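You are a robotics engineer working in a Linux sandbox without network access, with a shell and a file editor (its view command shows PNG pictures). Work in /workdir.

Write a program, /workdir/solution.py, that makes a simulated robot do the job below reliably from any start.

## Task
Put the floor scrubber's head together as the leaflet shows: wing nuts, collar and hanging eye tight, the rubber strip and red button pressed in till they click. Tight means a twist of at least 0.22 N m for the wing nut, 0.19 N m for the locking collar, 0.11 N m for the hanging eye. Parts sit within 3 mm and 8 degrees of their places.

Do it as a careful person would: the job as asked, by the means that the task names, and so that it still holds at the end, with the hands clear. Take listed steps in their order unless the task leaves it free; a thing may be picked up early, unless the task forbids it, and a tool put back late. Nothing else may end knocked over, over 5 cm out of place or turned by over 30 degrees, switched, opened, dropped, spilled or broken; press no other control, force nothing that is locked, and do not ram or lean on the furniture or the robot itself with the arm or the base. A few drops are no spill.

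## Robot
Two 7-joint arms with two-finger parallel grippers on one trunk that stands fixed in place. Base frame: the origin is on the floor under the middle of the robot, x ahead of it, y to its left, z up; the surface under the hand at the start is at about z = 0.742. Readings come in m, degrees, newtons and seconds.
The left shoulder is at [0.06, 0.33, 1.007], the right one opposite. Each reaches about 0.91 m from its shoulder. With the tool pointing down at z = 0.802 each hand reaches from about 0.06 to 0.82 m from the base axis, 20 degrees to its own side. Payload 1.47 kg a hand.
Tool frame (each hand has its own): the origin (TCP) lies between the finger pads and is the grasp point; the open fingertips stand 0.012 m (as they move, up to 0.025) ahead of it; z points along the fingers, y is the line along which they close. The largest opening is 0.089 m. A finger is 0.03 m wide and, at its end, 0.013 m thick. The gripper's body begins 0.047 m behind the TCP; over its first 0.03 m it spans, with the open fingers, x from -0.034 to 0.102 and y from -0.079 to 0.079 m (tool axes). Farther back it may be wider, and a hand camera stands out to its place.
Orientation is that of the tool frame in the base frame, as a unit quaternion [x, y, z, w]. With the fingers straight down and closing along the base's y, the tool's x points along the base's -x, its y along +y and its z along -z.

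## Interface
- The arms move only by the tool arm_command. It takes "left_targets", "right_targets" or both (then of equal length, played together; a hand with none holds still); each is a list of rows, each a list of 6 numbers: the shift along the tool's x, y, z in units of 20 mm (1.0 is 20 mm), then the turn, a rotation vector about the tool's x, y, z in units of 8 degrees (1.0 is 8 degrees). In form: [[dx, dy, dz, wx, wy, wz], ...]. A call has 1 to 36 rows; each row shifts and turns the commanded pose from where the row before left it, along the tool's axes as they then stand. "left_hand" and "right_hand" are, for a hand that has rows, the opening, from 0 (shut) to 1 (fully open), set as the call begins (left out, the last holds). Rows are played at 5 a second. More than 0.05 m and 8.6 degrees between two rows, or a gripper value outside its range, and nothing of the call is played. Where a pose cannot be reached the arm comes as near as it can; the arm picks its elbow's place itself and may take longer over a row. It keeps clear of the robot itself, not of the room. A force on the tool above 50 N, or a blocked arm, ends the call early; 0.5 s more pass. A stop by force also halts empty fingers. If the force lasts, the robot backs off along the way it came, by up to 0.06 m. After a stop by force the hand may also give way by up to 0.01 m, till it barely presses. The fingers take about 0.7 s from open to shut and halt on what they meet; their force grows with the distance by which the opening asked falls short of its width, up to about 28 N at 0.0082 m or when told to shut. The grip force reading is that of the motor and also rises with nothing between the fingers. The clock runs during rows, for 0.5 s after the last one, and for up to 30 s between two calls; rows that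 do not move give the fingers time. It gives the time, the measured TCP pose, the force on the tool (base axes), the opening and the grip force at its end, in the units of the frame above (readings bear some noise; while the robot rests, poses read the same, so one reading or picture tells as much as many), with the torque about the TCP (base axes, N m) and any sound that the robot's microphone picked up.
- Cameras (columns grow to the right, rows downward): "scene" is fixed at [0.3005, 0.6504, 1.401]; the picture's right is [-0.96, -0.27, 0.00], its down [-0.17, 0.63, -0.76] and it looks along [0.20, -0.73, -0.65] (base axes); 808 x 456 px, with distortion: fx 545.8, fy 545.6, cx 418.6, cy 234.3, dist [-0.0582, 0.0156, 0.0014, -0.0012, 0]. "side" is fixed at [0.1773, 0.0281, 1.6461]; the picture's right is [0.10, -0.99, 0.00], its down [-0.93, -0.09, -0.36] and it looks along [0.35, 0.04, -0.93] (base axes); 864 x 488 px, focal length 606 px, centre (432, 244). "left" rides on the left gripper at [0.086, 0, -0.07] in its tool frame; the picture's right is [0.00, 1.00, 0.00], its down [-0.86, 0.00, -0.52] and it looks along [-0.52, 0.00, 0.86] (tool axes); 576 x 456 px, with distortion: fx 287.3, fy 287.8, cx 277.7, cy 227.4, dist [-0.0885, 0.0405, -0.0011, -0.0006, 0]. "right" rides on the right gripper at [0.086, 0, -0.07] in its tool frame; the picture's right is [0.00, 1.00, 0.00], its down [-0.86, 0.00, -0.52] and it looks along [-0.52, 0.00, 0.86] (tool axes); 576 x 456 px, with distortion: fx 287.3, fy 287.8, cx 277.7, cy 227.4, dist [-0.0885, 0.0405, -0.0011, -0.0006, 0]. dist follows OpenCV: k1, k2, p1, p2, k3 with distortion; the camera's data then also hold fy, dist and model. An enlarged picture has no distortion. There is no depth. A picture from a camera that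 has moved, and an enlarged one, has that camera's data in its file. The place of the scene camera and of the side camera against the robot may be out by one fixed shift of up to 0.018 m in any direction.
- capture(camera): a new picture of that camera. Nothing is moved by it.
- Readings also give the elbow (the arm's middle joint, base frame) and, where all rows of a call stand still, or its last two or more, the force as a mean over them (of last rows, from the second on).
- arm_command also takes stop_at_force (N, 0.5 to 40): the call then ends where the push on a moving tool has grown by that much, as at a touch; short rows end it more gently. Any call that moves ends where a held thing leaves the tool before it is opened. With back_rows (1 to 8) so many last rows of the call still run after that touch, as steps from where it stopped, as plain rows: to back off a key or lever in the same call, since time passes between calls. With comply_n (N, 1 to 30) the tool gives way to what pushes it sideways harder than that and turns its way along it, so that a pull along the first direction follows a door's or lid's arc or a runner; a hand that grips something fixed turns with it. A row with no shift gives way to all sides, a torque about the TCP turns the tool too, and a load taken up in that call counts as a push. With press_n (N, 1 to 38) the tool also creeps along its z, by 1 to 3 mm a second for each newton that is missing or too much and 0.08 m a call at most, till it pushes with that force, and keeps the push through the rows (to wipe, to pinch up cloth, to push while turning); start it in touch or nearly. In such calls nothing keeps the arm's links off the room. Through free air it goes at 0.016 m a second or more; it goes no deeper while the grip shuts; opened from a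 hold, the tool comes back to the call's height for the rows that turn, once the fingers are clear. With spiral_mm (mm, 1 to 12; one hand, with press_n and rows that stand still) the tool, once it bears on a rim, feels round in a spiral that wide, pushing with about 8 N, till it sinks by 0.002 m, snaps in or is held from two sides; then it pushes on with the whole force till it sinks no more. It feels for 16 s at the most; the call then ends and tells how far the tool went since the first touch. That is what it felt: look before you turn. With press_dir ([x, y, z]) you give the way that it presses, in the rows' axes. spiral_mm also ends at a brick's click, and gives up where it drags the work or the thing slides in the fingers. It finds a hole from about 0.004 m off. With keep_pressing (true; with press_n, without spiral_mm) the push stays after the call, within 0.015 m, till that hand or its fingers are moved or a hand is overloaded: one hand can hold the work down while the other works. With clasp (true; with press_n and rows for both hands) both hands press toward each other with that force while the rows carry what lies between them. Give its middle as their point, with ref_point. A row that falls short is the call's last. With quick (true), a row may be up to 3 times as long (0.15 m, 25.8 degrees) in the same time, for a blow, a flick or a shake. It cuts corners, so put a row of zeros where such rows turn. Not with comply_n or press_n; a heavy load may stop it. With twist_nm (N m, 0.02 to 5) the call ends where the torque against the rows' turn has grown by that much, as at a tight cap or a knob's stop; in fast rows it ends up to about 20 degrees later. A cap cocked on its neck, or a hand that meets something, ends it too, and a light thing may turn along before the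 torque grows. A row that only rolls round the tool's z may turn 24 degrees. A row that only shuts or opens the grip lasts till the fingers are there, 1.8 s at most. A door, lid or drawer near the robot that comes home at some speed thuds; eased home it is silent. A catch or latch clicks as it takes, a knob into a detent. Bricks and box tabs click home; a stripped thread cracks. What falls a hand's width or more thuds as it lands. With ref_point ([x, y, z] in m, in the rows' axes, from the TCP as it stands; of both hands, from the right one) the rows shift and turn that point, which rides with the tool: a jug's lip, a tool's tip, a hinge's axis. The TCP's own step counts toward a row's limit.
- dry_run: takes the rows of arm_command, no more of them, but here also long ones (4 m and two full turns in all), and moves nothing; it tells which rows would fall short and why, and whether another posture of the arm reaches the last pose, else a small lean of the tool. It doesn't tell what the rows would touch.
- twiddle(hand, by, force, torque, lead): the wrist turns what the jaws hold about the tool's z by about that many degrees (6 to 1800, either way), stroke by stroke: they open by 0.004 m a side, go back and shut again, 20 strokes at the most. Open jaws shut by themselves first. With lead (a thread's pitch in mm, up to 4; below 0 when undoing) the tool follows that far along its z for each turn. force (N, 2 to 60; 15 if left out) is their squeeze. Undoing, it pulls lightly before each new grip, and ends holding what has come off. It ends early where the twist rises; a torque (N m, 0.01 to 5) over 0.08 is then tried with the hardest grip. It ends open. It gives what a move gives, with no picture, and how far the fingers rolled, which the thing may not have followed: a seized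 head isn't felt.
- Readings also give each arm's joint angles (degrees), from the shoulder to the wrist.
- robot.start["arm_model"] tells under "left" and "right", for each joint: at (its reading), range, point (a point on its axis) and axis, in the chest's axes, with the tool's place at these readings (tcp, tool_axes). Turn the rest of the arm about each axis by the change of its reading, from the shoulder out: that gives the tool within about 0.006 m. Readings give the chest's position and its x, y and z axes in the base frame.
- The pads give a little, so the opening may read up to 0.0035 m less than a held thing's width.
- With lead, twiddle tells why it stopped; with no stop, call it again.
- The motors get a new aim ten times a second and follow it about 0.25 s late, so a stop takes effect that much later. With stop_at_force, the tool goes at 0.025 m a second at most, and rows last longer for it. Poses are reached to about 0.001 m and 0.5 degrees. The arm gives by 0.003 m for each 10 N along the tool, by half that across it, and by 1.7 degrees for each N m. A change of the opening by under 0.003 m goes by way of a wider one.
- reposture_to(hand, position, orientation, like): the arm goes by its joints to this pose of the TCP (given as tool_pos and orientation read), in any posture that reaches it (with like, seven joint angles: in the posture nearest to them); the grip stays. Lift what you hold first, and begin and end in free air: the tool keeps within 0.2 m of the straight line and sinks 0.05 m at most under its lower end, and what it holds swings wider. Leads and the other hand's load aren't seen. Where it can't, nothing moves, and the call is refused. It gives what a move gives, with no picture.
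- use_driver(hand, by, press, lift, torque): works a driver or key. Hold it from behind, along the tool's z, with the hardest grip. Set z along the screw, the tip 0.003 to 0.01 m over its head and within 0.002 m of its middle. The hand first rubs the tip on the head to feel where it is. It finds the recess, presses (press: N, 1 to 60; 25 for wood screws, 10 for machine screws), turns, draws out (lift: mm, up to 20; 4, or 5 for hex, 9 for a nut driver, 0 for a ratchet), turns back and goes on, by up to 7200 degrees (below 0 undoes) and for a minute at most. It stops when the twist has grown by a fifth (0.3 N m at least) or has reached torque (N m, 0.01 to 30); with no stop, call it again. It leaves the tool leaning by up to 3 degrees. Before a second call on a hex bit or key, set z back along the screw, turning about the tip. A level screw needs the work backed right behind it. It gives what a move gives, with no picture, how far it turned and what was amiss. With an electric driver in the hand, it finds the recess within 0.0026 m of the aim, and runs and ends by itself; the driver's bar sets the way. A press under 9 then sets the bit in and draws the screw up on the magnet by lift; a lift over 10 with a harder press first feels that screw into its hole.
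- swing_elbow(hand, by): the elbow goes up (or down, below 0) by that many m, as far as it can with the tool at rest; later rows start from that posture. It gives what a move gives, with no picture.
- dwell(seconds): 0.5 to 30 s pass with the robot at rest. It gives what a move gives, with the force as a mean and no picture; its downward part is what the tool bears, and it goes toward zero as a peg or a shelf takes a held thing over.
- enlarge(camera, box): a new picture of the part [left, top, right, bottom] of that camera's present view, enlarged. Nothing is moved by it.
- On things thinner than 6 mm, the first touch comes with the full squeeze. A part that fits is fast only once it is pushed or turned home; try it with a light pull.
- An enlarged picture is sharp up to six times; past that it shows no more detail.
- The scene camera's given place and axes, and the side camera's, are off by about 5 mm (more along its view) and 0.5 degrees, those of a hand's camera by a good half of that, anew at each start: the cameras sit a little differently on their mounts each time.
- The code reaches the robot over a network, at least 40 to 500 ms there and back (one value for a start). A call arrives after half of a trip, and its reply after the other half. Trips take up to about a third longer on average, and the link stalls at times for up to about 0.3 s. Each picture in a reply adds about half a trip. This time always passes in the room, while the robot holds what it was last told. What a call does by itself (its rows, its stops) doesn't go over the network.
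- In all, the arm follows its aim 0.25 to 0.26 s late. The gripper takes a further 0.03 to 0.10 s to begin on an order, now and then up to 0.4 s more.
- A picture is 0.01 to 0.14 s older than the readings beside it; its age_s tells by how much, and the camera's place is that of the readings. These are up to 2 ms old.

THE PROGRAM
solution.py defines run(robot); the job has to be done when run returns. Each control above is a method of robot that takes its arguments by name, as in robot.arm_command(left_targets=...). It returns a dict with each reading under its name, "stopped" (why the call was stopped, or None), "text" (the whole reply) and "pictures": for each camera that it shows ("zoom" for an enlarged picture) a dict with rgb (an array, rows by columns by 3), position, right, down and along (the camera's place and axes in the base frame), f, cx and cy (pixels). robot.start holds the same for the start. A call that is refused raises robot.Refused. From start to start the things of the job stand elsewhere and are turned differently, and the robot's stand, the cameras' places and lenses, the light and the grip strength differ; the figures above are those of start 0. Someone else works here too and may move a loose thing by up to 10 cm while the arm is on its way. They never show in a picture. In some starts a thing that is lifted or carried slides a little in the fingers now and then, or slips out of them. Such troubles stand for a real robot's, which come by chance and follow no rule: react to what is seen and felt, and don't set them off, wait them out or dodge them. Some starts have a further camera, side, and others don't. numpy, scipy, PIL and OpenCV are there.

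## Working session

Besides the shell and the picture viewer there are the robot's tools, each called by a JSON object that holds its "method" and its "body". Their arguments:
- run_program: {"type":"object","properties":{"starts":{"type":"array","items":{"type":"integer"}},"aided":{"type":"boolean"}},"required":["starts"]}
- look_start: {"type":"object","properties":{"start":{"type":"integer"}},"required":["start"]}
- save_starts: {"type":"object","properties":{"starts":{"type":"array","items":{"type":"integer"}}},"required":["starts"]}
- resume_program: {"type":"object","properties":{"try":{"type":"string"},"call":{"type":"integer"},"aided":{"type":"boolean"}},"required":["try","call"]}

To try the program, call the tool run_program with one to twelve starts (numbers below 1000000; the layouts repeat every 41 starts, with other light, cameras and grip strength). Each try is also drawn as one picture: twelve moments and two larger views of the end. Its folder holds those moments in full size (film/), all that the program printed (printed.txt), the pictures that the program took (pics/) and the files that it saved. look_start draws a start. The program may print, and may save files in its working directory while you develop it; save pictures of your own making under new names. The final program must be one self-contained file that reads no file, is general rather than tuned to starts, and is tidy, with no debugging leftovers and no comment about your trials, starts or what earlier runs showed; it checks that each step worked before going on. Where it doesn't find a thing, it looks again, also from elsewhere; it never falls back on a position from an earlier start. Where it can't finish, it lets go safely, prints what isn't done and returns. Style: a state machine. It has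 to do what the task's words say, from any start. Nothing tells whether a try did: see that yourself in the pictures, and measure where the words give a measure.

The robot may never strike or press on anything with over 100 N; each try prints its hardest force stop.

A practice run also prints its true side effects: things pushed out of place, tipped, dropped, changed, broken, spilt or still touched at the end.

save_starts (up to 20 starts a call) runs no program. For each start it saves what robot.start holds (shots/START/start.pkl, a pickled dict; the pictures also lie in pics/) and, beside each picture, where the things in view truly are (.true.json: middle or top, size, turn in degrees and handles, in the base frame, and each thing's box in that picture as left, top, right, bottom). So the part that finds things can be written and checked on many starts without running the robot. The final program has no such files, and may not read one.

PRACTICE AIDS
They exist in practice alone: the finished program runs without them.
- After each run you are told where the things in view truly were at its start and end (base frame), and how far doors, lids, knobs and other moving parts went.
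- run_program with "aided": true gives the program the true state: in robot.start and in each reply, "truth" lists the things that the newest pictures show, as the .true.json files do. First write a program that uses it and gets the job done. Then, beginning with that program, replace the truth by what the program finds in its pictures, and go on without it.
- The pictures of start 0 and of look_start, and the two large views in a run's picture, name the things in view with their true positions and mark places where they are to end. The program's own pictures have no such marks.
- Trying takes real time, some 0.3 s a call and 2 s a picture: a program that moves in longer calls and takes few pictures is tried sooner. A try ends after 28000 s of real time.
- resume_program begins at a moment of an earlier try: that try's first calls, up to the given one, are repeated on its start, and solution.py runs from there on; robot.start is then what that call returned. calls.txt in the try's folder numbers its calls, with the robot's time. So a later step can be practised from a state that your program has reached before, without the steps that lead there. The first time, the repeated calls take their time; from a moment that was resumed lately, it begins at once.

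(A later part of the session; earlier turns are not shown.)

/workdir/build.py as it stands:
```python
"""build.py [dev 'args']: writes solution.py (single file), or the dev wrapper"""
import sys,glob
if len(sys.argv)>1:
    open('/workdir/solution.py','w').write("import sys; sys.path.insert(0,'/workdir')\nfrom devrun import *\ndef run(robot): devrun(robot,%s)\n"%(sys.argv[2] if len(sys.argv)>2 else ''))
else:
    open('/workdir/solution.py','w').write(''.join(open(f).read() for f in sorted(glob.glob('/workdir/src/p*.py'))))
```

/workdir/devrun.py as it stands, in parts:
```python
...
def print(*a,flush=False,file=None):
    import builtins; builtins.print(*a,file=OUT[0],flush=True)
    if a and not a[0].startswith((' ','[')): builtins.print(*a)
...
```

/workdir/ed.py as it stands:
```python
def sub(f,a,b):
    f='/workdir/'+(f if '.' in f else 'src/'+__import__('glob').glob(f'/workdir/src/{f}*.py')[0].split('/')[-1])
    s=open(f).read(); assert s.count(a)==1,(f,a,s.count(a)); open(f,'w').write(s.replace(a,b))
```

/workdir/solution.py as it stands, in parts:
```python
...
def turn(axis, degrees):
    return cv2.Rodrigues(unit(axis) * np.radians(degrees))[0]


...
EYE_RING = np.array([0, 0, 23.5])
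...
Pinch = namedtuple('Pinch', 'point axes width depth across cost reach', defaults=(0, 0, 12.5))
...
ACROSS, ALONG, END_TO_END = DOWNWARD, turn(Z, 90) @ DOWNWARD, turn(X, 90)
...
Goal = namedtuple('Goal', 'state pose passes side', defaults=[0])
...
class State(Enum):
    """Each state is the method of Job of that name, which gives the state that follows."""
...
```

```bash
cd /workdir && cat src/p60_plan.py
```

```text
# ---------------------------------------------------------------- choosing how to do things

HOVER, BACKSTROKE_LIFT = 0.035, 0.006
NUDGE, NUDGE_GAP = 0.025, 0.005
HANDY_GRASPS = 20

# `start` is the turn of the part about its axis under which the grasp holds, and an outward tilt of the hand.
Carry = namedtuple('Carry', 'cost arm grasp start goal')
# The state that takes a part to its end pose, that pose, poses through which it passes, and the side on which it leads.
Goal = namedtuple('Goal', 'state pose passes side', defaults=[0])
Screwing = namedtuple('Screwing', 'cost worker holder hold opening axis last_spin')


def lifted(tool, height):
    """The tool raised along its pads, so that the fingers slide off what lies between them."""
    closing = tool.R[:, 1]
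    return tool.shifted(height * unit(Z - closing[2] * closing))


def backed(tool, distance):
    return tool.shifted(-distance * tool.axis)


def easiest(arm, room, grasp, choices):
    """Of (cost, label, frames of the tool) the one with the least strain and crowding, as (cost, label)."""
    costs = [cost + max(arm.strain(tool, HOVER) + 8 * abs(tool.R[2, 1]) for tool in tools)
             for cost, _, tools in choices]
    least, dots = (np.inf, None), hand_dots(round(grasp.width, 3), round(grasp.opening, 3))
    for k in np.argsort(costs):
        _, label, tools = choices[k]
        if costs[k] >= least[0] - 0.2:
            break
        cost = costs[k] + max(room.crowding(arm.reaching(tool, dots)) for tool in tools)
        least = min(least, (cost, label), key=lambda option: option[0])
    return least


def seat_goals(part):
    """The ways in which the part can go into its seat, in the block's frame."""
    seats = [part.seat.spun(yaw) for yaw in part.seatings]
    deep = Pose((part.enough - 1 * MM) * Z)
    if part.shape is STRIP:
        leading = {side: strip_by_corner(side, 4, 0, -1, STRIP_PITCH, STRIP_ROLL) for side in (1, -1)}
        return [Goal(State.CARRY, seat, [seat @ deep, seat @ leading[side]], side) for seat in seats for side in leading]
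    return [Goal(State.CARRY, seat, [seat @ deep]) for seat in seats]


def passing_frames(world, goal, grasp):
    """The frames through which the tool passes at a goal."""
    frame = world.block if goal.state is State.CARRY else Pose()
    return [frame @ pose @ grasp.tool for pose in goal.passes]


def picking_frame(arm, lying, grasp, start):
    """The tool's frame for a grasp. On a lying part that is rolled a little, the fingers close level and lower."""
    yaw, tilt = start
    pose = lying.spun(yaw)
    tool, point = pose @ grasp.tool, pose(grasp.point)
    closing = tool.R[:, 1]
    if abs(pose.axis[2]) < 0.5 and abs(closing[2]) < 0.27:
        tool = tool.turned(swing(closing, unit(closing * [1, 1, 0])), point)
        tool = tool.shifted(-0.2 * grasp.width * abs(closing[2]) * Z)
    return tool.turned(swing(-Z, arm.leaning(point, tilt)), point) if tilt else tool


def easiest_start(arm, room, lying, grasp, turns):
    starts = itertools.product(turns, (0, 4) if turns is HALF_TURNS else (0,))
    choices = [(start[1] / 2, start, [picking_frame(arm, lying, grasp, start)]) for start in starts]
    return easiest(arm, room, grasp, choices)


def carries(world, lying, part, choice, turns, goals, placings, arms=None, beside=()):
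    """Ways of taking a part that lies so to one of the goals, with a choice of grasps and arms; easiest first.

    `placings` keeps what has been worked out about these goals. `beside` are boxes that are in the way at first only.
    """
    boxes, ready = world.boxes(without=part), []
    room, at_first = Room(boxes), Room([*boxes, *beside])
    for grasp, arm in itertools.product(choice, arms or world.arms):
        while ready and ready[0][0] + ready[0][-1].grasp.cost < 2 * grasp.cost + 2:
            yield heapq.heappop(ready)[-1]
        if placings.get((arm, grasp), (0,))[0] == np.inf:
            continue
        picking, start = easiest_start(arm, at_first, lying, grasp, turns)
        if picking == np.inf:
            continue
        if (arm, grasp) not in placings:
            ends = [(0, goal, passing_frames(world, goal, grasp)) for goal in goals]
            placings[arm, grasp] = easiest(arm, room, grasp, ends)
        placing, goal = placings[arm, grasp]
        cost = grasp.cost + picking + placing
        if cost < np.inf:
            heapq.heappush(ready, (cost, id(grasp), arm.side, Carry(cost, arm, grasp, start, goal)))
    while ready:
        yield heapq.heappop(ready)[-1]


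def takings(world, part, giver, tool, held, placings):
    """Ways for the other hand to take the part, held so by a hand at that frame, to its seat."""
    hand = moved(PALM + WRIST, tool, 20 * MM) + moved(finger_boxes(part.stem[0].width * MM), tool, 1.5 * MM)
    return carries(world, tool @ held, part, part.grasps[:HANDY_GRASPS], part.alike, seat_goals(part), placings,
                   [arm for arm in world.arms if arm is not giver], hand)


def handovers(world, part, lying, placings):
    """Ways of taking a toppled part by its stem and holding it out to the other hand, easiest first."""
    choice, ways = grasps_from_above(part, lying, part.stem), []
    for giver, tilt, height in itertools.product(world.arms, (50, 44), (0.87, 0.92)):
        spot = np.array([world.board.p[0] - 0.08, world.board.p[1] / 2 + giver.sign * 0.03, height])
        for pose in (Pose(spot, turn(X, giver.sign * tilt)).spun(yaw) for yaw in part.alike):
            goals = [Goal(State.HAND_OVER, pose, [pose])]
            for way in itertools.islice(carries(world, lying, part, choice, [0], goals, {}, [giver]), 2):
                taking = next(takings(world, part, giver, pose @ way.grasp.tool, way.grasp.tool.inv, placings), None)
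                ways += [way._replace(cost=way.cost + taking.cost + 20 * (height - 0.87))] if taking else []
    return iter(sorted(ways, key=lambda way: way.cost))


def ways_on(world, part, lying, placings):
    """Ways of taking a part that lies so to its seat, easiest first; by way of the other hand if it has toppled."""
    if part.stem and angle(lying.axis, Z) > 70:
        return handovers(world, part, lying, placings)
    return carries(world, lying, part, part.grasps, part.alike, seat_goals(part), placings)


def best_goal(world, part, way):
    """The way's goal, or a much easier one, now that the part sits in the fingers as it does."""
    arm, held = way.arm, way.arm.load.pose
    choices = [(4 * (goal is not way.goal), goal, [world.block @ pose @ held.inv for pose in goal.passes])
               for goal in [way.goal] + seat_goals(part)]
    return easiest(arm, Room(world.boxes(without=part)), way.grasp, choices)[1] or way.goal


def free_poses(world, part, attitudes):
    """Poses in which the part, turned in one of these ways, rests on a free patch of the board."""
    room = Room(world.boxes(without=part)[len(GROUND):])
    spots = [world.board((x, y, 0)) for x in (-0.075, -0.055, -0.035, 0.0) for y in np.arange(-0.2, 0.21, 0.02)]
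    freedom = [min(room.gaps([spot + 5 * MM * Z]).min() - part.shape.radius, 0.03) - 0.03 * abs(spot[1]) - 0.1 * spot[0]
               for spot in spots]
    chosen = []
    for k in np.argsort(freedom)[::-1]:
        if len(chosen) < 3 and all(np.linalg.norm(spots[k] - spot) > 0.05 for spot in chosen):
            chosen.append(spots[k])
    poses = [resting(part.shape, R, BOARD_LEVEL).shifted(spot * [1, 1, 0]) for spot in chosen for R in attitudes]
    return [pose for pose in poses if room.gaps(pose(part.shape.dots)).min() > 4 * MM]


def stopovers(world, part):
    """Poses in which the part could be set down, the most upright first."""
    now = angle(part.lying.axis, Z)
    return [pose for tilt, _ in part.kind.ways if tilt < now + 25 and (tilt or now < 45 or part.shape is not EYE)
            for pose in free_poses(world, part, [turn(Z, yaw) @ turn(X, tilt) for yaw in
                                                 (-90, -45, -135)[:1 if part.kind.round and not tilt else 3]])]


def put_back(world, part, way, origin):
    """Where to set the held part down: where it lay, else on a free patch, as it lay or else as it hangs."""
    held = way.arm.load.pose
    attitudes = (5 + 20 * (part.shape is STRIP), origin.R), (30, DOWNWARD @ held.R)
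    poses = [(0, origin)] + [(cost, pose) for cost, R in attitudes
                             for pose in free_poses(world, part, [turn(Z, yaw) @ R for yaw in range(0, 360, 30)])]
    choices = [(cost, pose, [lifted(pose @ held.inv, 2 * MM)]) for cost, pose in poses]
    return easiest(way.arm, Room(world.boxes(without=part)), way.grasp, choices)[1] or origin


def detours(world, part):
    """Ways of taking the part to a stopover: to those from which it can reach its seat first, then to any other."""
    room, lying, onward, others = Room(world.boxes(without=part)), part.lying, {}, []
    choices = [([grasp for grasp in choice
                 if any(easiest_start(arm, room, lying, grasp, turns)[1] for arm in world.arms)], turns)
               for choice, turns in ((part.grasps, part.alike), (grasps_from_above(part, lying, part.pinches), [0]))]

    def ways_to(pose):
        drop = 4 * MM * (angle(pose.axis, Z) > 45)
        goals = [Goal(State.SET_DOWN, pose.spun(yaw), [pose.spun(yaw).shifted(drop * Z)]) for yaw in part.alike]
        ways = [carry for choice, turns in choices
                for carry in itertools.islice(carries(world, lying, part, choice, turns, goals, {}), 2)]
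        return sorted(ways, key=lambda carry: carry.cost)

    for pose in stopovers(world, part) if any(choice for choice, _ in choices) else ():
        if next(ways_on(world, part, pose, onward), None):
            yield from ways_to(pose)
        else:
            others.append(pose)
    for pose in others:
        yield from ways_to(pose)


def nudges(world, part):
    """Ways of sliding a loose part inward to more room with shut fingers: (cost, arm, start, shift), easiest first."""
    boxes, hand = world.boxes(without=part), hand_dots(0.0)
    room, things, itself = Room(boxes), Room(boxes[len(GROUND):]), Room(moved(part.shape.boxes, part.lying, NUDGE_GAP))
    middle, dots = part.lying(part.shape.centre), part.lying(part.shape.corners)
    foot, options = dots[:, 2].min(), []
    levels = (TABLE_LEVEL, BOARD_LEVEL) if foot < BOARD_LEVEL + 0.02 else ()
    for yaw, level in itertools.product(range(0, 360, 20), levels):
        way = turn(Z, yaw)[:, 0]
        before, after = (np.abs(world.board.inv(middle + share * NUDGE * way)[:2]) for share in (0, 1))
        ends = [np.maximum(dots + share * NUDGE * way, [-1, -1, level]) for share in (0.6, 1)]
        if np.any(after > np.maximum(before + 3 * MM, [0.085, 0.2])) or room.gaps(np.concatenate(ends)).min() == 0:
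            continue
        cramped = max(0.02 - things.gaps(ends[1]).min(), 0) / (3 * MM) + max(level - foot, 0) / MM + 30 * after[1]
        for arm, quarter, lean in itertools.product(world.arms, range(0, 360, 90), (0, 10)):
            start = Pose(middle, swing(-Z, arm.leaning(middle, lean)) @ turn(Z, yaw + quarter) @ DOWNWARD)
            start = start.shifted((level + 1.2 * MM - start(hand)[:, 2].min()) * Z)
            cost = cramped + arm.strain(start, HOVER) + lean / 3
            if cost < np.inf:
                start = start.shifted(-way * (part.shape.radius + 0.04))
                while itself.gaps(start(hand) + 2 * MM * way).min() > 0 and (middle - start.p) @ way > 0:
                    start = start.shifted(2 * MM * way)
                shift = (NUDGE + NUDGE_GAP) * way
                cost += max(room.crowding(start(hand) + share * shift) for share in (0, 0.5, 1))
                options.append((cost + arm.strain(start.shifted(shift), HOVER), arm, start, shift))
    return sorted((option for option in options if option[0] < np.inf), key=lambda option: option[0])


def elbow_room(world, part):
    """The world with the block a little further from a part that lies beside it; None if the block cannot go there."""
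    along, across, height = world.block.inv(part.lying(part.shape.centre))
    others, trial = Room(world.boxes(block=False)[len(GROUND):]), copy.copy(world)
    for distance in (0.02, 0.012) if np.hypot(along, across) < 0.18 and height < -0.015 else ():
        trial.block = world.block.shifted(-np.sign(across) * distance * world.block.R[:, 1])
        if trial.block.gap(world.first_block)[0] < 0.04 \
                and others.gaps(trial.block(BLOCK.dots[BLOCK.dots[:, 2] < 0])).min() > 4 * MM:
            return trial
    return None


def holds(world, arm):
    """How the arm can steady the block by its nearer end: (cost, frame on the block, opening), easiest first."""
    end = Pose().spun(0 if arm.sign * world.block.R[1, 0] > 0 else 180)
    room, options = Room(world.boxes(block=False) + world.assembly_boxes()), []
    for x, (lean, spin) in itertools.product((122, 130, 112), [(57, 0), (50, 0), (43, 0), (36, 0), (28, 0), (28, 180)]):
        ways = []
        for z, opening in itertools.product((-2, 5, 11), (0.072, 0.066)):
            hold = end @ Pose((x * MM, 0, z * MM), turn(Y, lean) @ DOWNWARD).spun(spin)
            tool = world.block @ hold
            cost = arm.strain(tool, HOVER) + abs(x - 122) / 10 + (z + 2) / 5 + abs(lean - 43) / 10 + (opening < 0.07)
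            ways.append((cost + room.crowding(arm.reaching(tool, hand_dots(opening))), hold, opening))
        options.append(min(ways, key=lambda way: way[0]))
    return sorted((option for option in options if option[0] < np.inf), key=lambda option: option[0])


def turning_frame(arm, part, foot, spin, axis):
    """The tool with its fingertips on the axis of a threaded part whose foot is at that point."""
    return arm.frame(foot + part.thread.tips * MM * Z - fingertip(part.thread.width * MM) * axis, spin, axis)


def screwings(world, part):
    """Ways of turning a part by half turns with one hand while the other steadies the block, easiest first."""
    foot, opened = world.seat(part)(part.home * Z), hand_dots(part.thread.opening * MM)
    dots = np.r_[hand_dots(part.thread.width * MM), opened - BACKSTROKE_LIFT * Z]
    room, spins, options = Room(world.boxes(without=part)), np.arange(-145, 146, 10), []
    for worker, holder in (world.arms, world.arms[::-1]):
        helps = [way for way in holds(world, holder)[:9] if np.linalg.norm(way[1].p - part.seat.p) > 0.1]
        for lean in (0, 3, 6, 9, 12) if helps else ():
            axis = worker.leaning(foot, lean)
            tools = [turning_frame(worker, part, foot, spin, axis) for spin in spins]
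            costs = [worker.strain(tool, HOVER) + room.crowding(tool(dots)) for tool in tools]
            descents = [room.crowding(tool(opened)) for tool in tools[18:]]
            for holding, hold, opening in helps:
                hand = Room(moved(hand_boxes(0.058), world.block @ hold, 5 * MM))
                beside = [cost + hand.crowding(tool(dots)) if cost < np.inf else cost
                          for cost, tool in zip(costs, tools)]
                strokes = sliding_window_view(beside, 19).max(1) + descents
                options.append(Screwing(holding + strokes.min() + lean / 2, worker, holder, hold, opening, axis,
                                        spins[strokes.argmin()]))
    return sorted((option for option in options if option.cost < np.inf), key=lambda option: option.cost)


def pressings(world, part, point):
    """Frames in which shut fingers can press on a point of a seated part, easiest first."""
    spot, options = (world.block @ part.seated)(point), []
    room = Room(world.boxes(without=part))
    for arm, spin, lean in itertools.product(world.arms, range(-135, 136, 15), (0, 8, 16, 24)):
        axis = arm.leaning(spot, lean)
        tool = arm.frame(spot - fingertip(0) * axis, spin, axis)
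        cost = arm.strain(tool, HOVER) + lean / 4 + 3 * np.linalg.norm(spot - arm.aim.p)
        if cost < np.inf:
            options.append((cost + room.crowding(arm.reaching(tool, hand_dots(0.0)) - 2 * MM * Z), arm, tool))
    return sorted((option for option in options if option[0] < np.inf), key=lambda option: option[0])


def viewpoint(world, arms, points, without=None, seen=(), distance=0.07, spins=range(-135, 136, 15)):
    """The arm and frame from which the points show best, from another side than from the places in `seen`."""
    middle, options = points.mean(0), []
    for arm, spin, lean, further in itertools.product(arms, spins, (0, 15, 30), (0, 0.03, 0.06)):
        R = arm.frame(middle, spin, arm.leaning(middle, lean)).R
        tool = Pose(middle - R @ [0.012, 0, distance + further], R)
        sight = tool(arm.mount.p) - middle
        cost = (arm.strain(tool) + lean / 15 + further / 0.02 + max(0, angle(sight, Z) - 38) / 6
                + abs(spin - arm.spin(arm.aim)) / 120 + 3 * np.linalg.norm(tool.p - arm.aim.p)
                + sum(max(0, 42 - angle(sight, eye - middle)) / 4 for eye in seen))
        options.append((cost, arm, tool))
    room, solids, least = Room(world.boxes()), world.solids(without), (np.inf, None, None)
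    for cost, arm, tool in sorted(options, key=lambda option: option[0]):
        if cost >= least[0]:
            break
        if room.gaps(arm.reaching(tool, arm.dots(LOOKING_OPENING))).min() > 15 * MM:
            eye = tool(arm.mount.p)
            hidden = np.any([shape.hides(pose.inv(eye), pose.inv(points)) for shape, pose in solids], axis=0)
            least = min(least, (cost + 12 * hidden.mean(), arm, tool), key=lambda option: option[0])
    if least[0] == np.inf:
        raise Setback('no hand can get a close view', lost=True)
    return least[1:]


def clear_way(world, arm, goal, opening=None, without=None):
    """Frames that lead up, across and down to the goal, as low as keeps the hand clear of everything."""
    if not world.board:
        return arm.route(goal)
    room, dots = world.room(arm, without), np.r_[arm.dots(), arm.dots(opening)]
    needed = min(15 * MM, *(0.7 * room.gaps(arm.reaching(end, dots)).min() for end in (arm.aim, goal)))
    far = np.linalg.norm((goal.p - arm.aim.p)[:2]) > 0.03

    def rise(end, level, within_reach):
        height = max(level - end.p[2], 0)
        return [within_reach(end.shifted(h * Z)) for h in np.linspace(0, height, int(height / HOVER) + 2)[1:]]

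    gaps = sorted({needed, min(needed, 6 * MM), min(needed, 2.5 * MM)}, reverse=True)
    levels = np.arange(0.85 if far else 0.8, 1.15, 0.02)
    for gap, means, level in itertools.product(gaps, (arm.drawn_in, arm.leant_out), levels):
        frames = arm.route(*rise(arm.aim, level, means), *rise(goal, level, means)[::-1], goal)
        steps = (a.towards(b, share) for a, b in zip((arm.aim, *frames), frames)
                 for share in np.linspace(0, 1, len(rows_between(a, b, 0.015)) + 1)[1:])
        if all(room.gaps(arm.reaching(tool, dots)).min() >= gap for tool in steps):
            return frames
    raise Setback(f'the {arm.side} hand has no clear way', lost=True)
```

```bash
cd /workdir && sed -n 1,330p src/p70_job.py
```

```text
# ---------------------------------------------------------------- the job

MOST_SETBACKS = 10
MOST_HOPS = 18
MOST_DRIFT = 40


class State(Enum):
    """Each state is the method of Job of that name, which gives the state that follows."""
    SURVEY = 'survey'
    CALIBRATE = 'calibrate'
    SORT = 'sort'
    CHOOSE = 'choose'
    LOOK = 'look'
    PLAN = 'plan'
    MAKE_ROOM = 'make_room'
    NUDGE = 'nudge'
    PICK = 'pick'
    SET_DOWN = 'set_down'
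    HAND_OVER = 'hand_over'
    CARRY = 'carry'
    INSERT = 'insert'
    INSERT_STRIP = 'insert_strip'
    CHECK = 'check'
    SCREW = 'screw'
    PRESS = 'press'
    REGAIN = 'regain'
    RECOVER = 'recover'
    FINISH = 'finish'


class Job:
    def __init__(self, robot):
        readings = dict(robot.start)
        self.arms = [Arm(robot, side, readings) for side in ('left', 'right')]
        self.world = World(self.arms)
        self.part = self.world.parts[0]
        self.setbacks = self.surveys = self.stopovers = self.slides = 0
        self.calibrated = self.lost = False
        self.scans, self.views, self.doubted, self.barred = {}, [], [], []
        self.way = self.origin = self.holder = self.roomier = None

    def run(self):
        for arm in self.arms:
            arm.straighten(arm.parking)
        state = State.SURVEY
        while state:
            try:
                state = getattr(self, state.value)()
            except Setback as setback:
                print(f'{self.part.name}, {state.value}: {setback}')
                self.setbacks += 1
                self.lost |= setback.lost
                state = State.REGAIN if isinstance(setback, Flip) else State.RECOVER
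                if self.setbacks >= MOST_SETBACKS:
                    state = State.FINISH

    # ---- moves and looks that the states share

    def other(self, arm):
        return self.arms[arm is self.arms[0]]

    def travel(self, arm, goal, opening=None, without=None):
        """Takes a hand to a frame, after parking the other one unless that steadies the block."""
        if self.other(arm) is not self.holder:
            self.park(self.other(arm))
        self.cross(arm, goal, opening, without)

    def cross(self, arm, goal, opening=None, without=None):
        if arm.drift > MOST_DRIFT and not arm.load:
            arm.move(*clear_way(self.world, arm, arm.drawn_in(arm.aim.shifted(max(HIGH_UP - arm.aim.p[2], 0) * Z))))
            arm.straighten(arm.pose)
        arm.go(*clear_way(self.world, arm, goal, opening, without), opening=None if arm.load else opening, rest=2)

    def park(self, arm):
        if arm.aim.gap(arm.parking)[0] > 0.02:
            self.cross(arm, arm.parking)
            if arm.drift > MOST_DRIFT / 3:
                arm.straighten(arm.parking)

    def visit(self, points, without=None, seen=(), arms=None, **options):
        """Brings a hand camera close to the points; gives that arm."""
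        eyes = [view.camera.p for view in seen]
        arm, tool = viewpoint(self.world, arms or self.arms, points, without, eyes, **options)
        self.travel(arm, tool, LOOKING_OPENING)
        return arm

    def sight_block(self, arm, spot):
        """Finds the block anew from where the hand is; gives the views, that of the spot on the block first."""
        world = self.world
        views = [arm.look(world.block(spot), 0.075)] + [arm.look(world.block((x, 0, 0)), 0.1) for x in (-0.1, 0.1)]
        quality, pose = find_level(BLOCK_KIND, world.block, views, 0.012, 4, world.solids()[1:], spot)
        unmoved = np.all(np.less(pose.gap(world.block), (2.5 * MM, 1)))
        if quality < (0.2 if unmoved else 0.3) - 0.02 * self.setbacks:
            raise Setback('the block is not where it was', lost=True)
        world.block = pose
        return views

    def sight_load(self, arm):
        """Finds how the held part sits in the fingers now."""
        pose = arm.pose @ arm.load.pose
        pinched = Pose(pose(self.way.grasp.point), arm.pose.R)
        others = [solid for solid in self.world.solids() if solid[0] is not self.part.shape]
        quality, pose = find_in_hand(self.part.kind, pose, pinched, arm.look_over(self.part.shape, pose, 0.012), others)
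        if quality < 0.18 - 0.03 * self.setbacks and self.part.shape is not STRIP:
            raise Setback('it cannot be made out between the fingers')
        arm.load = arm.load._replace(pose=arm.pose.inv @ pose)

    def sight_seat(self, arm):
        """Finds the part's seat anew, unless the camera sees the block's top at too flat an angle."""
        world, base = self.world, self.part.base
        if self.sees_from_above(arm, arm.pose, self.part.seat.p):
            views = self.sight_block(arm, self.part.seat(self.part.entry * Z))
            if base:
                others = world.solids(base)[1:]
                plate = fit(PLATE, world.block @ base.seated, views, (0.6, 0.6, 0, 0, 0, 0.6), FINE, others)
                base.seated = world.block.inv @ plate

    def sight_end(self, arm, hold):
        """Finds the block anew from over the end by which it is held, if the camera can."""
        if self.sees_from_above(arm, arm.pose, hold.p):
            self.sight_block(arm, hold.p)

    def sees_from_above(self, arm, tool, spot):
        return angle(tool(arm.mount.p) - self.world.block(spot), Z) < 58

    def holding(self, arm, pose):
        """The tool's frame that puts the held part at a pose over its seat."""
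        return self.world.block @ Pose(self.part.seat.p, self.way.goal.pose.R) @ pose @ arm.load.pose.inv

    def held_pose(self, arm):
        """Where the held part is over its seat."""
        return (self.world.block @ Pose(self.part.seat.p, self.way.goal.pose.R)).inv @ arm.pose @ arm.load.pose

    def in_seat(self, arm):
        held = self.held_pose(arm).p
        return np.linalg.norm(held[:2]) < 5 * MM and held[2] < self.part.entry - 1 * MM

    def let_go(self, arm):
        """Opens the fingers a little, if they hold anything, and lifts them off."""
        arm.load = None
        if arm.squeezing:
            arm.grip(arm.width + 8 * MM)
        if arm is self.holder:
            self.holder = None
        if arm.pose.p[2] < 0.92:
            arm.move(arm.drawn_in(lifted(arm.pose, HOVER)), step=0.012)

    def steady(self, arm, hold, opening):
        """Grips the block by its end."""
        self.travel(arm, lifted(self.world.block @ hold, HOVER), opening)
        self.sight_end(arm, hold)
        tool = self.world.block @ hold
        if arm.feel(tool, 4, 5 * MM) or arm.pose.gap(tool)[0] > 4 * MM:
            arm.unreached.append(tool)
            raise Setback('something is in the way beside the block', lost=True)
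        self.holder = arm
        if abs(arm.grip(0) - 0.0575) > 4 * MM:
            raise Setback('the fingers missed the block', lost=True)

    # ---- finding everything

    def survey(self):
        """Scans the bench with both hand cameras, each time from slightly different places."""
        dx, dy = 0.04 * turn(Z, 120 * self.surveys)[0, :2] * bool(self.surveys)
        middle = self.world.board.p[1] if self.calibrated else 0.06
        self.surveys += 1
        for arm in self.arms:
            y = middle + 0.16 * arm.sign
            area = np.array([(u, y + v, 0.75) for u in np.linspace(0.43, 0.79, 7)
                             for v in np.linspace(-0.28, 0.28, 10)])
            near, far = np.array([0.55 + dx, y + dy, 1.09]), np.array([0.62 - abs(dx), y - dy, 1.08])
            self.scans[arm] = []
            for tool in (arm.frame(near, -140 * arm.sign),
                         arm.frame(far, -heading(far - arm.shoulder), unit(0.1 * X - Z))):
                self.travel(arm, arm.drawn_in(tool), 0.0)
                self.scans[arm].append(arm.scan(area, 2.7))
        views = sum(self.scans.values(), [])
        stances = BLOCK_KIND.stances(BLOCK_LEVEL - 0.0225)
        blocks = search(BLOCK_KIND, stances, views, (0.47, -0.25), (0.78, 0.33), count=3)
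        if not blocks:
            raise Setback('the block was not seen', lost=True)
        if self.calibrated:
            before = self.world.block
            blocks = [before] + [block.spun(180 * (block.R[:, 0] @ before.R[:, 0] < 0)) for block in blocks]
            quality, block = best_fit(BLOCK_KIND, blocks, views, LEVEL)
            if quality < 0.16:
                raise Setback('the block was not seen standing on its bristles', lost=True)
            self.world.block = levelled(block, BLOCK_LEVEL)
        else:
            self.world.block = blocks[0]
            level = BOARD_KIND.around(Pose(BOARD_LEVEL * Z), 4)
            self.world.board = search(BOARD_KIND, level, views, (0.5, -0.15), (0.75, 0.25), [(BLOCK, blocks[0])])[0]
        self.lost = False
        return State.SORT if self.calibrated else State.CALIBRATE

    def calibrate(self):
        """Measures how each camera sits on its hand, by looking at the block from three sides."""
        world = self.world
        for arm in self.arms[::-1]:
            along = arm.sign * np.sign(world.block.R[1, 0]) * X
            pairs = []
            for spin in np.array([-105, 0, 105]) * arm.sign + wrap(20 * self.setbacks, 50):
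                self.visit(world.block([0.03 * along]), arms=[arm], distance=0.1, spins=(spin - 15, spin, spin + 15))
                pairs.append([arm.look(world.block(x * along), 0.11) for x in (0.09, -0.04)])
            quality, block, mount = find_mount(world.block, pairs)
            if quality < 0.27 - 0.02 * self.setbacks:
                raise Setback('the views of the block do not agree', lost=True)
            world.block, arm.mount = block, mount
            for view in self.scans[arm]:
                view.mount = mount
        block = [(BLOCK, world.block)]
        world.board = find_level(BOARD_KIND, world.board, sum(self.scans.values(), []), 0.015, 2, block)[1]
        top = world.board(list(itertools.product(np.linspace(-0.1, 0.1, 20), np.linspace(-0.22, 0.22, 44), [0])))
        for arm, scans in self.scans.items():
            tones = np.concatenate([view.tones_at(top)[view.sees(top, block)] for view in scans])
            arm.wood = arm.wood + np.median(tones, axis=0)[1:]
            for view in scans:
                view.adjust(arm.mount, arm.wood)
        world.first_block, self.calibrated = world.block, True
        return State.SORT

    def sort(self):
        dropped = self.part.kind if self.origin else None
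        sort_out(self.world, sum(self.scans.values(), []), self.doubted, dropped)
        return State.CHOOSE

    def choose(self):
        """Goes on with the first part of the leaflet that is not done."""
        part = next((part for part in self.world.parts if not part.done), None)
        if part is None:
            return State.FINISH
        if part is not self.part:
            self.part, self.origin, self.barred = part, None, []
            self.setbacks = self.stopovers = self.slides = 0
        return State.CHECK if part.seated else State.LOOK

    # ---- taking a part to its seat

    def look(self):
        """Measures the loose part closely, from two sides."""
        part = self.part
        if not part.lying:
            raise Setback('it was not seen', lost=True)
        self.views = []
        for _ in range(2):
            arm = self.visit(part.lying(part.shape.skin), part, self.views)
            self.views += arm.look_over(part.shape, part.lying, 0.03)
        quality, pose = find_part(part.kind, part.lying, self.views, self.world.solids(part))
        if quality < {STRIP: 0.18, PLATE: 0.28}.get(part.shape, 0.35) - 0.008 * self.setbacks:
            suspected = doubts(self.doubted, part.kind, pose) and colouring(part.kind, pose, self.views) > 0.2
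            if suspected and self.may_move():
                part.lying = pose
                return State.NUDGE
            raise self.doubt('it is not where it was seen')
        part.lying = pose
        return State.PLAN

    def doubt(self, reason):
        """The setback for a part that is not where it was thought to lie; that place counts for less from now on."""
        self.doubted.append((self.part.kind, self.part.lying(self.part.shape.centre)))
        return Setback(reason, lost=True)

    def may_move(self):
        """Counts one more move of the part to a better place, and tells whether that is still within bounds."""
        self.stopovers += 1
        return self.stopovers <= 3 + self.setbacks

    def followable(self, ways):
        """The first of the ways that the arm can really follow; after setbacks the very first are passed over."""
        passed = None
        for count, way in enumerate(itertools.islice(ways, 20)):
            start = picking_frame(way.arm, self.part.lying, way.grasp, way.start)
            ends = passing_frames(self.world, way.goal, way.grasp)
            self.park(self.other(way.arm))
            if way.arm.can_follow(lifted(start, HOVER), start, lifted(ends[0], HOVER), *ends):
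                passed = way
                if count >= self.setbacks - 1:
                    break
        return passed

    def plan(self):
        """Chooses hand and grasp: on to the seat if that can be, else to a stopover; else the part needs more room."""
        world, part = self.world, self.part
        direct = self.stopovers >= 3 or not part.sunken
        self.way = self.followable(ways_on(world, part, part.lying, {})) if direct else None
        cost = self.way.cost if self.way else np.inf
        self.roomier = elbow_room(world, part) if self.slides < 3 else None
        if direct and cost > 12 and self.roomier and not self.slides:
            eased = next(ways_on(self.roomier, part, part.lying, {}), None)
            if eased and eased.cost < cost - 4:
                return State.MAKE_ROOM
        self.way = self.way or self.followable(detours(world, part))
        hemmed_in = Room(moved(BLOCK.boxes, world.block)).gaps(part.lying(part.shape.corners)).min() < 0.05
        if not self.way and hemmed_in and self.roomier:
            return State.MAKE_ROOM
        if (not self.way or self.way.goal.state is State.SET_DOWN) and not self.may_move():
            raise Setback('it cannot be brought into a better position', lost=True)
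        return State.PICK if self.way else State.NUDGE

    def nudge(self):
        """Slides the part a little way with shut fingers, since it cannot be taken or made out as it lies."""
        ways = nudges(self.world, self.part)
        if not ways:
            raise Setback('no hand can get at it as it lies', lost=True)
        _, arm, start, shift = min(ways, key=lambda way: sum(angle(way[-1], barred) < 50 for barred in self.barred))
        self.travel(arm, lifted(start, HOVER), 0.0)
        if arm.feel(start, 3, 4 * MM) or arm.feel(start.shifted(shift), 5):
            self.barred.append(shift)
        pushed = max((arm.pose.p - start.p) @ unit(shift) - NUDGE_GAP, 0)
        self.part.lying = self.part.lying.shifted(pushed * unit(shift))
        back = arm.pose.shifted(3 * MM * (Z - unit(shift)))
        arm.move(back, lifted(back, HOVER), step=0.008)
        return State.LOOK

    def make_room(self):
        """Slides the block a little away from the part."""
        self.slides += 1
        shift = self.roomier.block.p - self.world.block.p
        options = [(*way, arm) for arm in self.arms for way in holds(self.world, arm)[:1]]
        if options:
            _, hold, opening, arm = min(options, key=lambda option: option[0])
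            self.steady(arm, hold, opening)
            arm.feel(arm.pose.shifted(shift), 10, 3 * MM)
            self.world.block = levelled(arm.pose @ hold.inv, BLOCK_LEVEL)
            self.let_go(arm)
            self.sight_end(arm, hold)
        return State.LOOK
```

```bash
cd /workdir && sed -n 330,620p src/p70_job.py
```

```text
        return State.LOOK

    def pick(self):
        """Takes a last look from just above the part, comes down on it feeling its way, grips and lifts."""
        part, (_, arm, grasp, start, goal) = self.part, self.way
        self.travel(arm, lifted(picking_frame(arm, part.lying, grasp, start), HOVER), grasp.opening)
        views, others = arm.look_over(part.shape, part.lying, 0.02), self.world.solids(part)
        part.lying = fit(part.shape, part.lying, views + self.views, (0.7, 0.7, 0.5, 0, 0, 2), FINE, others)
        shown = np.any([view.sees(part.lying(part.shape.skin), others) for view in views], axis=0).mean()
        if shown > 0.4 and part.shape is not STRIP and merit(part.kind, part.lying, views, others) < 0.13:
            raise self.doubt('it has been moved')
        tool = picking_frame(arm, part.lying, grasp, start)
        spare = tool(hand_dots(round(grasp.width, 3)))[:, 2].min() - part.lying(part.shape.corners)[:, 2].min()
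        flat = angle(part.lying.axis, Z) > 45 and spare < 2 * MM
        if not arm.feel(lifted(tool, 5 * MM), 3, 4 * MM):
            arm.feel(lifted(tool, -spare - 1 * MM) if flat else tool, 2.5)
        if arm.pose.gap(tool)[0] > 3.5 * MM:
            arm.unreached.append(tool)
            raise Setback('the fingers met something on the way down', lost=True)
        if abs(arm.grip(0) - grasp.width) > min(3.5 * MM, 0.6 * grasp.width):
            raise self.doubt('the fingers did not close on it as expected')
        self.take_up(part.lying)
        self.origin, part.lying = arm.pose @ arm.load.pose, None
        arm.go(lifted(tool, HOVER), step=0.007, rest=2)
        self.sight_load(arm)
        return goal.state

    def take_up(self, pose):
        """Notes that the hand holds the part, which had that pose before the fingers squared it up."""
        _, arm, grasp, start, _ = self.way
        held = arm.pose.inv @ pose.spun(start[0])
        point = held(grasp.point)
        held = held.turned(swing(held.R @ grasp.tool.R[:, 1], Y), point).shifted(-point[1] * Y)
        arm.load, arm.clicked = Load(self.part.shape, held, arm.width), False

    def hand_over(self):
        """Holds the part out by its stem; the other hand takes it by its head, and only then does the first let go."""
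        part, giver, taker = self.part, self.way.arm, self.other(self.way.arm)
        self.travel(giver, self.way.goal.pose @ giver.load.pose.inv)
        self.sight_load(giver)
        pose = giver.pose @ giver.load.pose
        for way in itertools.islice(takings(self.world, part, giver, giver.pose, giver.load.pose, {}), 12):
            tool = picking_frame(taker, pose, way.grasp, way.start)
            if taker.can_follow(backed(tool, HOVER), tool):
                break
        else:
            raise Setback('the other hand cannot get at it')
        self.cross(taker, backed(tool, HOVER), way.grasp.opening)
        blocked = taker.feel(tool, 3, 3 * MM) or taker.pose.gap(tool)[0] > 3 * MM
        if blocked or abs(taker.grip(0) - way.grasp.width) > 2.5 * MM:
            taker.grip(way.grasp.opening)
            taker.move(backed(tool, HOVER), step=0.007)
            raise Setback('the other hand did not get hold of it')
        self.way, giver.load = way, None
        self.take_up(pose)
        giver.grip(giver.width + 12 * MM)
        giver.move(backed(giver.pose, 2 * HOVER), step=0.012)
        self.sight_load(taker)
        return State.CARRY

    def put_down(self, arm, pose):
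        """Sets the held part down at a pose on the bench."""
        tool = pose @ arm.load.pose.inv
        self.travel(arm, lifted(tool, HOVER))
        if not arm.feel(lifted(tool, 5 * MM), 3, 4 * MM):
            arm.feel(lifted(tool, -6 * MM), 2)
        self.part.lying = arm.pose @ arm.load.pose
        self.let_go(arm)

    def set_down(self):
        self.put_down(self.way.arm, self.way.goal.pose)
        return State.LOOK

    def carry(self):
        """Brings the part over its seat, and measures both there."""
        world, part, arm = self.world, self.part, self.way.arm
        self.way = self.way._replace(goal=best_goal(world, part, self.way))
        over = Pose((part.entry + 0.016) * Z)
        if not self.sees_from_above(arm, self.holding(arm, over), part.seat.p):
            self.visit(world.seat(part)([part.entry * Z]), arms=[arm], distance=0.09)
            self.sight_seat(arm)
            self.sight_load(arm)
        self.travel(arm, self.holding(arm, over))
        self.sight_seat(arm)
        self.sight_load(arm)
        if best_goal(world, part, self.way) is not self.way.goal and self.may_move():
            return State.CARRY
        if arm.strain(self.holding(arm, Pose()), 0.015, slack=0.006) == np.inf:
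            raise Setback('it has turned too far in the fingers')
        return State.INSERT_STRIP if part.shape is STRIP else State.INSERT

    def release_in_seat(self, arm):
        part, height = self.part, self.held_pose(arm).p[2]
        part.seated = Pose(part.seat.p + min(height, part.rest) * Z, self.way.goal.pose.R)
        part.clicked = part.fast = part.engaged = arm.clicked and bool(part.pressed_at)
        self.let_go(arm)
        return State.CHECK

    def insert(self):
        """Lowers the part into its seat; where it meets the rim, lifts it, measures again and tries close by."""
        part, arm = self.part, self.way.arm
        for hop in range(MOST_HOPS):
            aside = 0.4 * MM * np.sqrt(max(hop - 1, 0)) * turn(Z, 137.5 * hop)[0]
            arm.go(self.holding(arm, Pose(aside + (part.entry + 2.5 * MM) * Z)), step=0.008)
            bottom = self.holding(arm, Pose(aside + (part.rest - 0.7 * MM) * Z))
            enough = min(part.enough + hop * 0.5 * MM, part.enough + 2 * MM, part.entry - 3 * MM)
            arm.feel(bottom, 2)
            if enough < self.held_pose(arm).p[2] < part.entry - 1 * MM:
                arm.feel(bottom, 5)
            if self.held_pose(arm).p[2] < enough:
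                return self.release_in_seat(arm)
            arm.go(self.holding(arm, Pose((part.entry + 5 * MM) * Z)), step=0.005, rest=2)
            if hop % 3 == 0:
                self.sight_seat(arm)
            self.sight_load(arm)
        arm.go(self.holding(arm, Pose((part.entry + 0.016) * Z)))
        raise Setback('it does not go in')

    def insert_strip(self):
        """Sets one corner into the slot, squares the strip up, and lowers the rest while pushing it against the end."""
        part, arm, side = self.part, self.way.arm, self.way.goal.side

        def at(along, aside, height, pitch=STRIP_PITCH, roll=STRIP_ROLL):
            return self.holding(arm, strip_by_corner(side, along, aside, height, pitch, roll))

        for _ in range(4):
            arm.go(at(4, -1.4, 12), step=0.006)
            if arm.feel(at(4, -1.4, -8), 2):
                error = self.held_pose(arm)((-0.1, side * 2.9 * MM, 0))[2] - STRIP_TOUCH * MM
                arm.load = arm.load._replace(pose=arm.pose.inv @ (arm.pose @ arm.load.pose).shifted(-error * Z))
            arm.move(at(4, 1.4, STRIP_TOUCH - 0.7), at(4, 0.6, -3.5, roll=0), step=1 * MM, twist=2.5)
            arm.move(at(-1.5, 0.3, -3.5, roll=0), step=2 * MM)
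            arm.move(at(-3, 0.2, -3.5, 1.5, 0), at(-4.5, 0.2, -3.5, 0, 0), twist=0.6)
            arm.feel(at(-5, 0.2, -16, 0, 0), 7)
            if arm.clicked or self.held_pose(arm).p[2] < part.enough:
                return self.release_in_seat(arm)
            arm.go(lifted(arm.pose, 0.022), step=0.005, rest=2)
            self.sight_seat(arm)
            self.sight_load(arm)
        raise Setback('it does not go in')

    # ---- making it fast

    def check(self):
        """Looks from two sides at how the part sits, and tells from that what is left to do."""
        world, part, views = self.world, self.part, []
        for _ in range(2):
            arm = self.visit((world.block @ part.seated)(part.shape.skin[part.shape.skin[:, 2] > 0.012]), part, views)
            views += self.sight_block(arm, part.seated(part.shape.centre))[:3 if part.shape.radius > 0.05 else 1]
        quality, seated = find_seated(world, part, views)
        height = seated.p[2]
        if quality < 0.2 or np.linalg.norm((seated.p - part.seat.p)[:2]) > 2.5 * MM or angle(seated.axis, Z) > 7 \
                or height > part.enough + 1 * MM:
            if not part.engaged:
                part.lying, part.seated = world.block @ seated, None
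            raise Setback('it does not sit in its seat', lost=part.engaged)
        part.seated = Pose(seated.p, turn(Z, heading(seated.R[:, 0])))
        if not part.fast and (part.thread or part.pressed_at):
            return State.SCREW if part.thread else State.PRESS
        if height > part.home + (3.5 if part.clicked else 1.8) * MM:
            part.fast = False
            if not part.engaged:
                part.lying, part.seated = world.block @ seated, None
            raise Setback('it is not fully home')
        part.seated.p[2], part.done = part.home, True
        return State.CHOOSE

    def screw(self):
        """Turns the part down by half turns, while the other hand steadies the block, until the twist is there."""
        world, part, thread = self.world, self.part, self.part.thread
        ways = screwings(world, part)
        if not ways:
            raise Setback('the hands have no room to turn it', lost=True)
        _, worker, holder, hold, opening, axis, last = ways[min(self.setbacks // 2, len(ways) - 1)]
        self.steady(holder, hold, opening)
        height = part.seated.p[2]

        def at(spin):
            return turning_frame(worker, part, world.seat(part)(height * Z), spin, axis)

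        wings = heading((world.block @ part.seated).R[:, 0]) - heading(at(0).R[:, 0])
        spin = last + 180 - (0 if part.kind.round else (last - wings) % 180)
        self.travel(worker, lifted(at(spin), HOVER), thread.opening * MM)
        self.sight_block(worker, part.seated.p)
        if worker.feel(at(spin), 4, 4 * MM):
            raise Setback('the fingers met something on the way down')
        part.engaged, turns, twists = True, 0.0, []
        while not part.fast:
            if turns > (part.rest - part.home) / (thread.pitch * MM) + 3:
                raise Setback('it does not get tight')
            if abs(worker.grip(0) - thread.width * MM) > 0.5 * thread.width * MM:
                raise Setback('the fingers did not close on it as expected')
            part.fast = self.stroke(worker, last, height - part.home < 0.7 * thread.pitch * MM, twists)
            now = worker.spin(worker.pose)
            turns += (spin - now) / 360
            height, spin = max(height - thread.pitch * MM * (spin - now) / 360, part.home), now
            part.seated = Pose(part.seat.p + height * Z, turn(Z, heading(world.block.R.T @ worker.pose.R[:, 0])))
            if not part.fast and spin < last + 4:
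                worker.turn_back(lifted(at(spin), BACKSTROKE_LIFT), at(spin + 180), thread.opening * MM)
                spin += 180
        self.let_go(worker)
        self.cross(worker, worker.drawn_in(lifted(worker.pose, 0.03)))
        self.let_go(holder)
        return State.CHECK

    def stroke(self, arm, last, near_home, twists):
        """Turns the gripped part as far as the spin `last`, in small steps once it is snug; tells whether it is tight.

        `twists` are those measured since it became snug.
        """
        thread, rate = self.part.thread, 8 if near_home else 20
        if not twists and not arm.roll(arm.spin(arm.pose) - last, thread.pitch * MM, rate, twist_nm=0.12):
            if arm.twist(1) < 0.12:
                return False
        while True:
            twists.append(arm.twist(3))
            if twists[-1] > thread.twist or (len(twists) >= 8 and np.mean(twists[-8:]) > 0.87 * thread.twist):
                return True
            if len(twists) >= 6 and max(twists[-6:]) < 0.07:
                twists.clear()
                return False
            if arm.spin(arm.pose) < last + 4:
                return False
            arm.roll(2.5 if max(twists[-4:]) > 0.6 * thread.twist else 5, 0, 5)

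    def press(self):
        """Presses on the part with shut fingers until it clicks; after two rounds in vain it may be taken out again."""
        world, part = self.world, self.part
        for force, point in itertools.product((10, 25), part.pressed_at):
            ways = pressings(world, part, point)
            if not ways:
                raise Setback('no hand has room to press it', lost=True)
            _, arm, tool = ways[0]
            self.travel(arm, lifted(tool, 0.02), 0.0)
            arm.clicked = False
            arm.go(lifted(tool, 4 * MM), step=0.008)
            arm.feel(lifted(tool, part.home - part.seated.p[2] - 0.4 * MM * force - 2 * MM), force)
            arm.go(lifted(tool, 0.02), step=0.012)
            if arm.clicked:
                part.clicked = True
                break
        part.fast, part.engaged = True, part.clicked or not part.engaged
        return State.CHECK

    # ---- when things go wrong, and the end

    def empty_hands(self):
        for arm in sorted(self.arms, key=lambda arm: arm is self.holder):
            if arm.load:
                arm.move(arm.drawn_in(lifted(arm.pose, 0.02)), step=0.007)
                self.put_down(arm, put_back(self.world, self.part, self.way, self.origin))
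            self.let_go(arm)

    def regain(self):
        """Lets a part that has flipped stay in its seat, where its thread may have caught; else measures it anew."""
        arm, bound_for_seat = self.way.arm, self.way.goal.state is State.CARRY
        if bound_for_seat and self.in_seat(arm):
            return self.release_in_seat(arm)
        arm.go(arm.drawn_in(lifted(arm.pose, 0.015)), step=0.007, rest=2)
        self.sight_load(arm)
        return State.CARRY if bound_for_seat else State.RECOVER

    def recover(self):
        """Puts back what is held and frees the hands; then looks for whatever has been lost sight of."""
        self.empty_hands()
        return State.SURVEY if self.lost or not self.calibrated else State.CHOOSE

    def finish(self):
        """Leaves the hands empty and clear, and tells what is not done."""
        try:
            self.empty_hands()
        except Setback:
            for arm in self.arms:
                if arm.load:
                    arm.move(arm.pose.shifted((BOARD_LEVEL - arm.pose.p[2]) * Z), step=2 * MM, stop_at_force=2)
                self.let_go(arm)
        for arm in self.arms:
            try:
                self.park(arm)
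            except Setback:
                arm.move(arm.drawn_in(lifted(arm.pose, 0.1)))
        missing = [part.name for part in self.world.parts if not part.done]
        print('Not done: ' + ', '.join(missing) if missing else 'The scrubber head is put together.')


def run(robot):
    Job(robot).run()
```

```bash
cd /workdir && python - <<'E'
from ed import sub
sub('p50','''               spares=[Pinch(EYE_RING, turn(Y, off) @ ALONG, 25.5, 5, cost=abs(off) / 20) for off in (-45, -22, 22, 45)],''','''               spares=[Pinch(EYE_RING, turn(Y, off) @ ALONG, 25.5, 5, cost=abs(off) / 20)
                       for off in (-45, -22, 22, 45)],''')
sub('p60','''        return [Goal(State.CARRY, seat, [seat @ deep, seat @ leading[side]], side) for seat in seats for side in leading]''','''        return [Goal(State.CARRY, seat, [seat @ deep, seat @ leading[side]], side)
                for seat in seats for side in leading]''')
E
awk 'length>120 {print FILENAME": "FNR": "length}' src/*.py; python build.py; python -m pyflakes solution.py 2>&1 | head; python -c "import solution; print('ok')"; cp -r src src_v044; cp solution.py sol_044.py; wc -l solution.py; free -m
```

```text
python3.13: No module named pyflakes
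ok
2330 solution.py
               total        used        free      shared  buff/cache   available
Mem:            3987         410        3377          13         451        3576
Swap:              0           0           0
```

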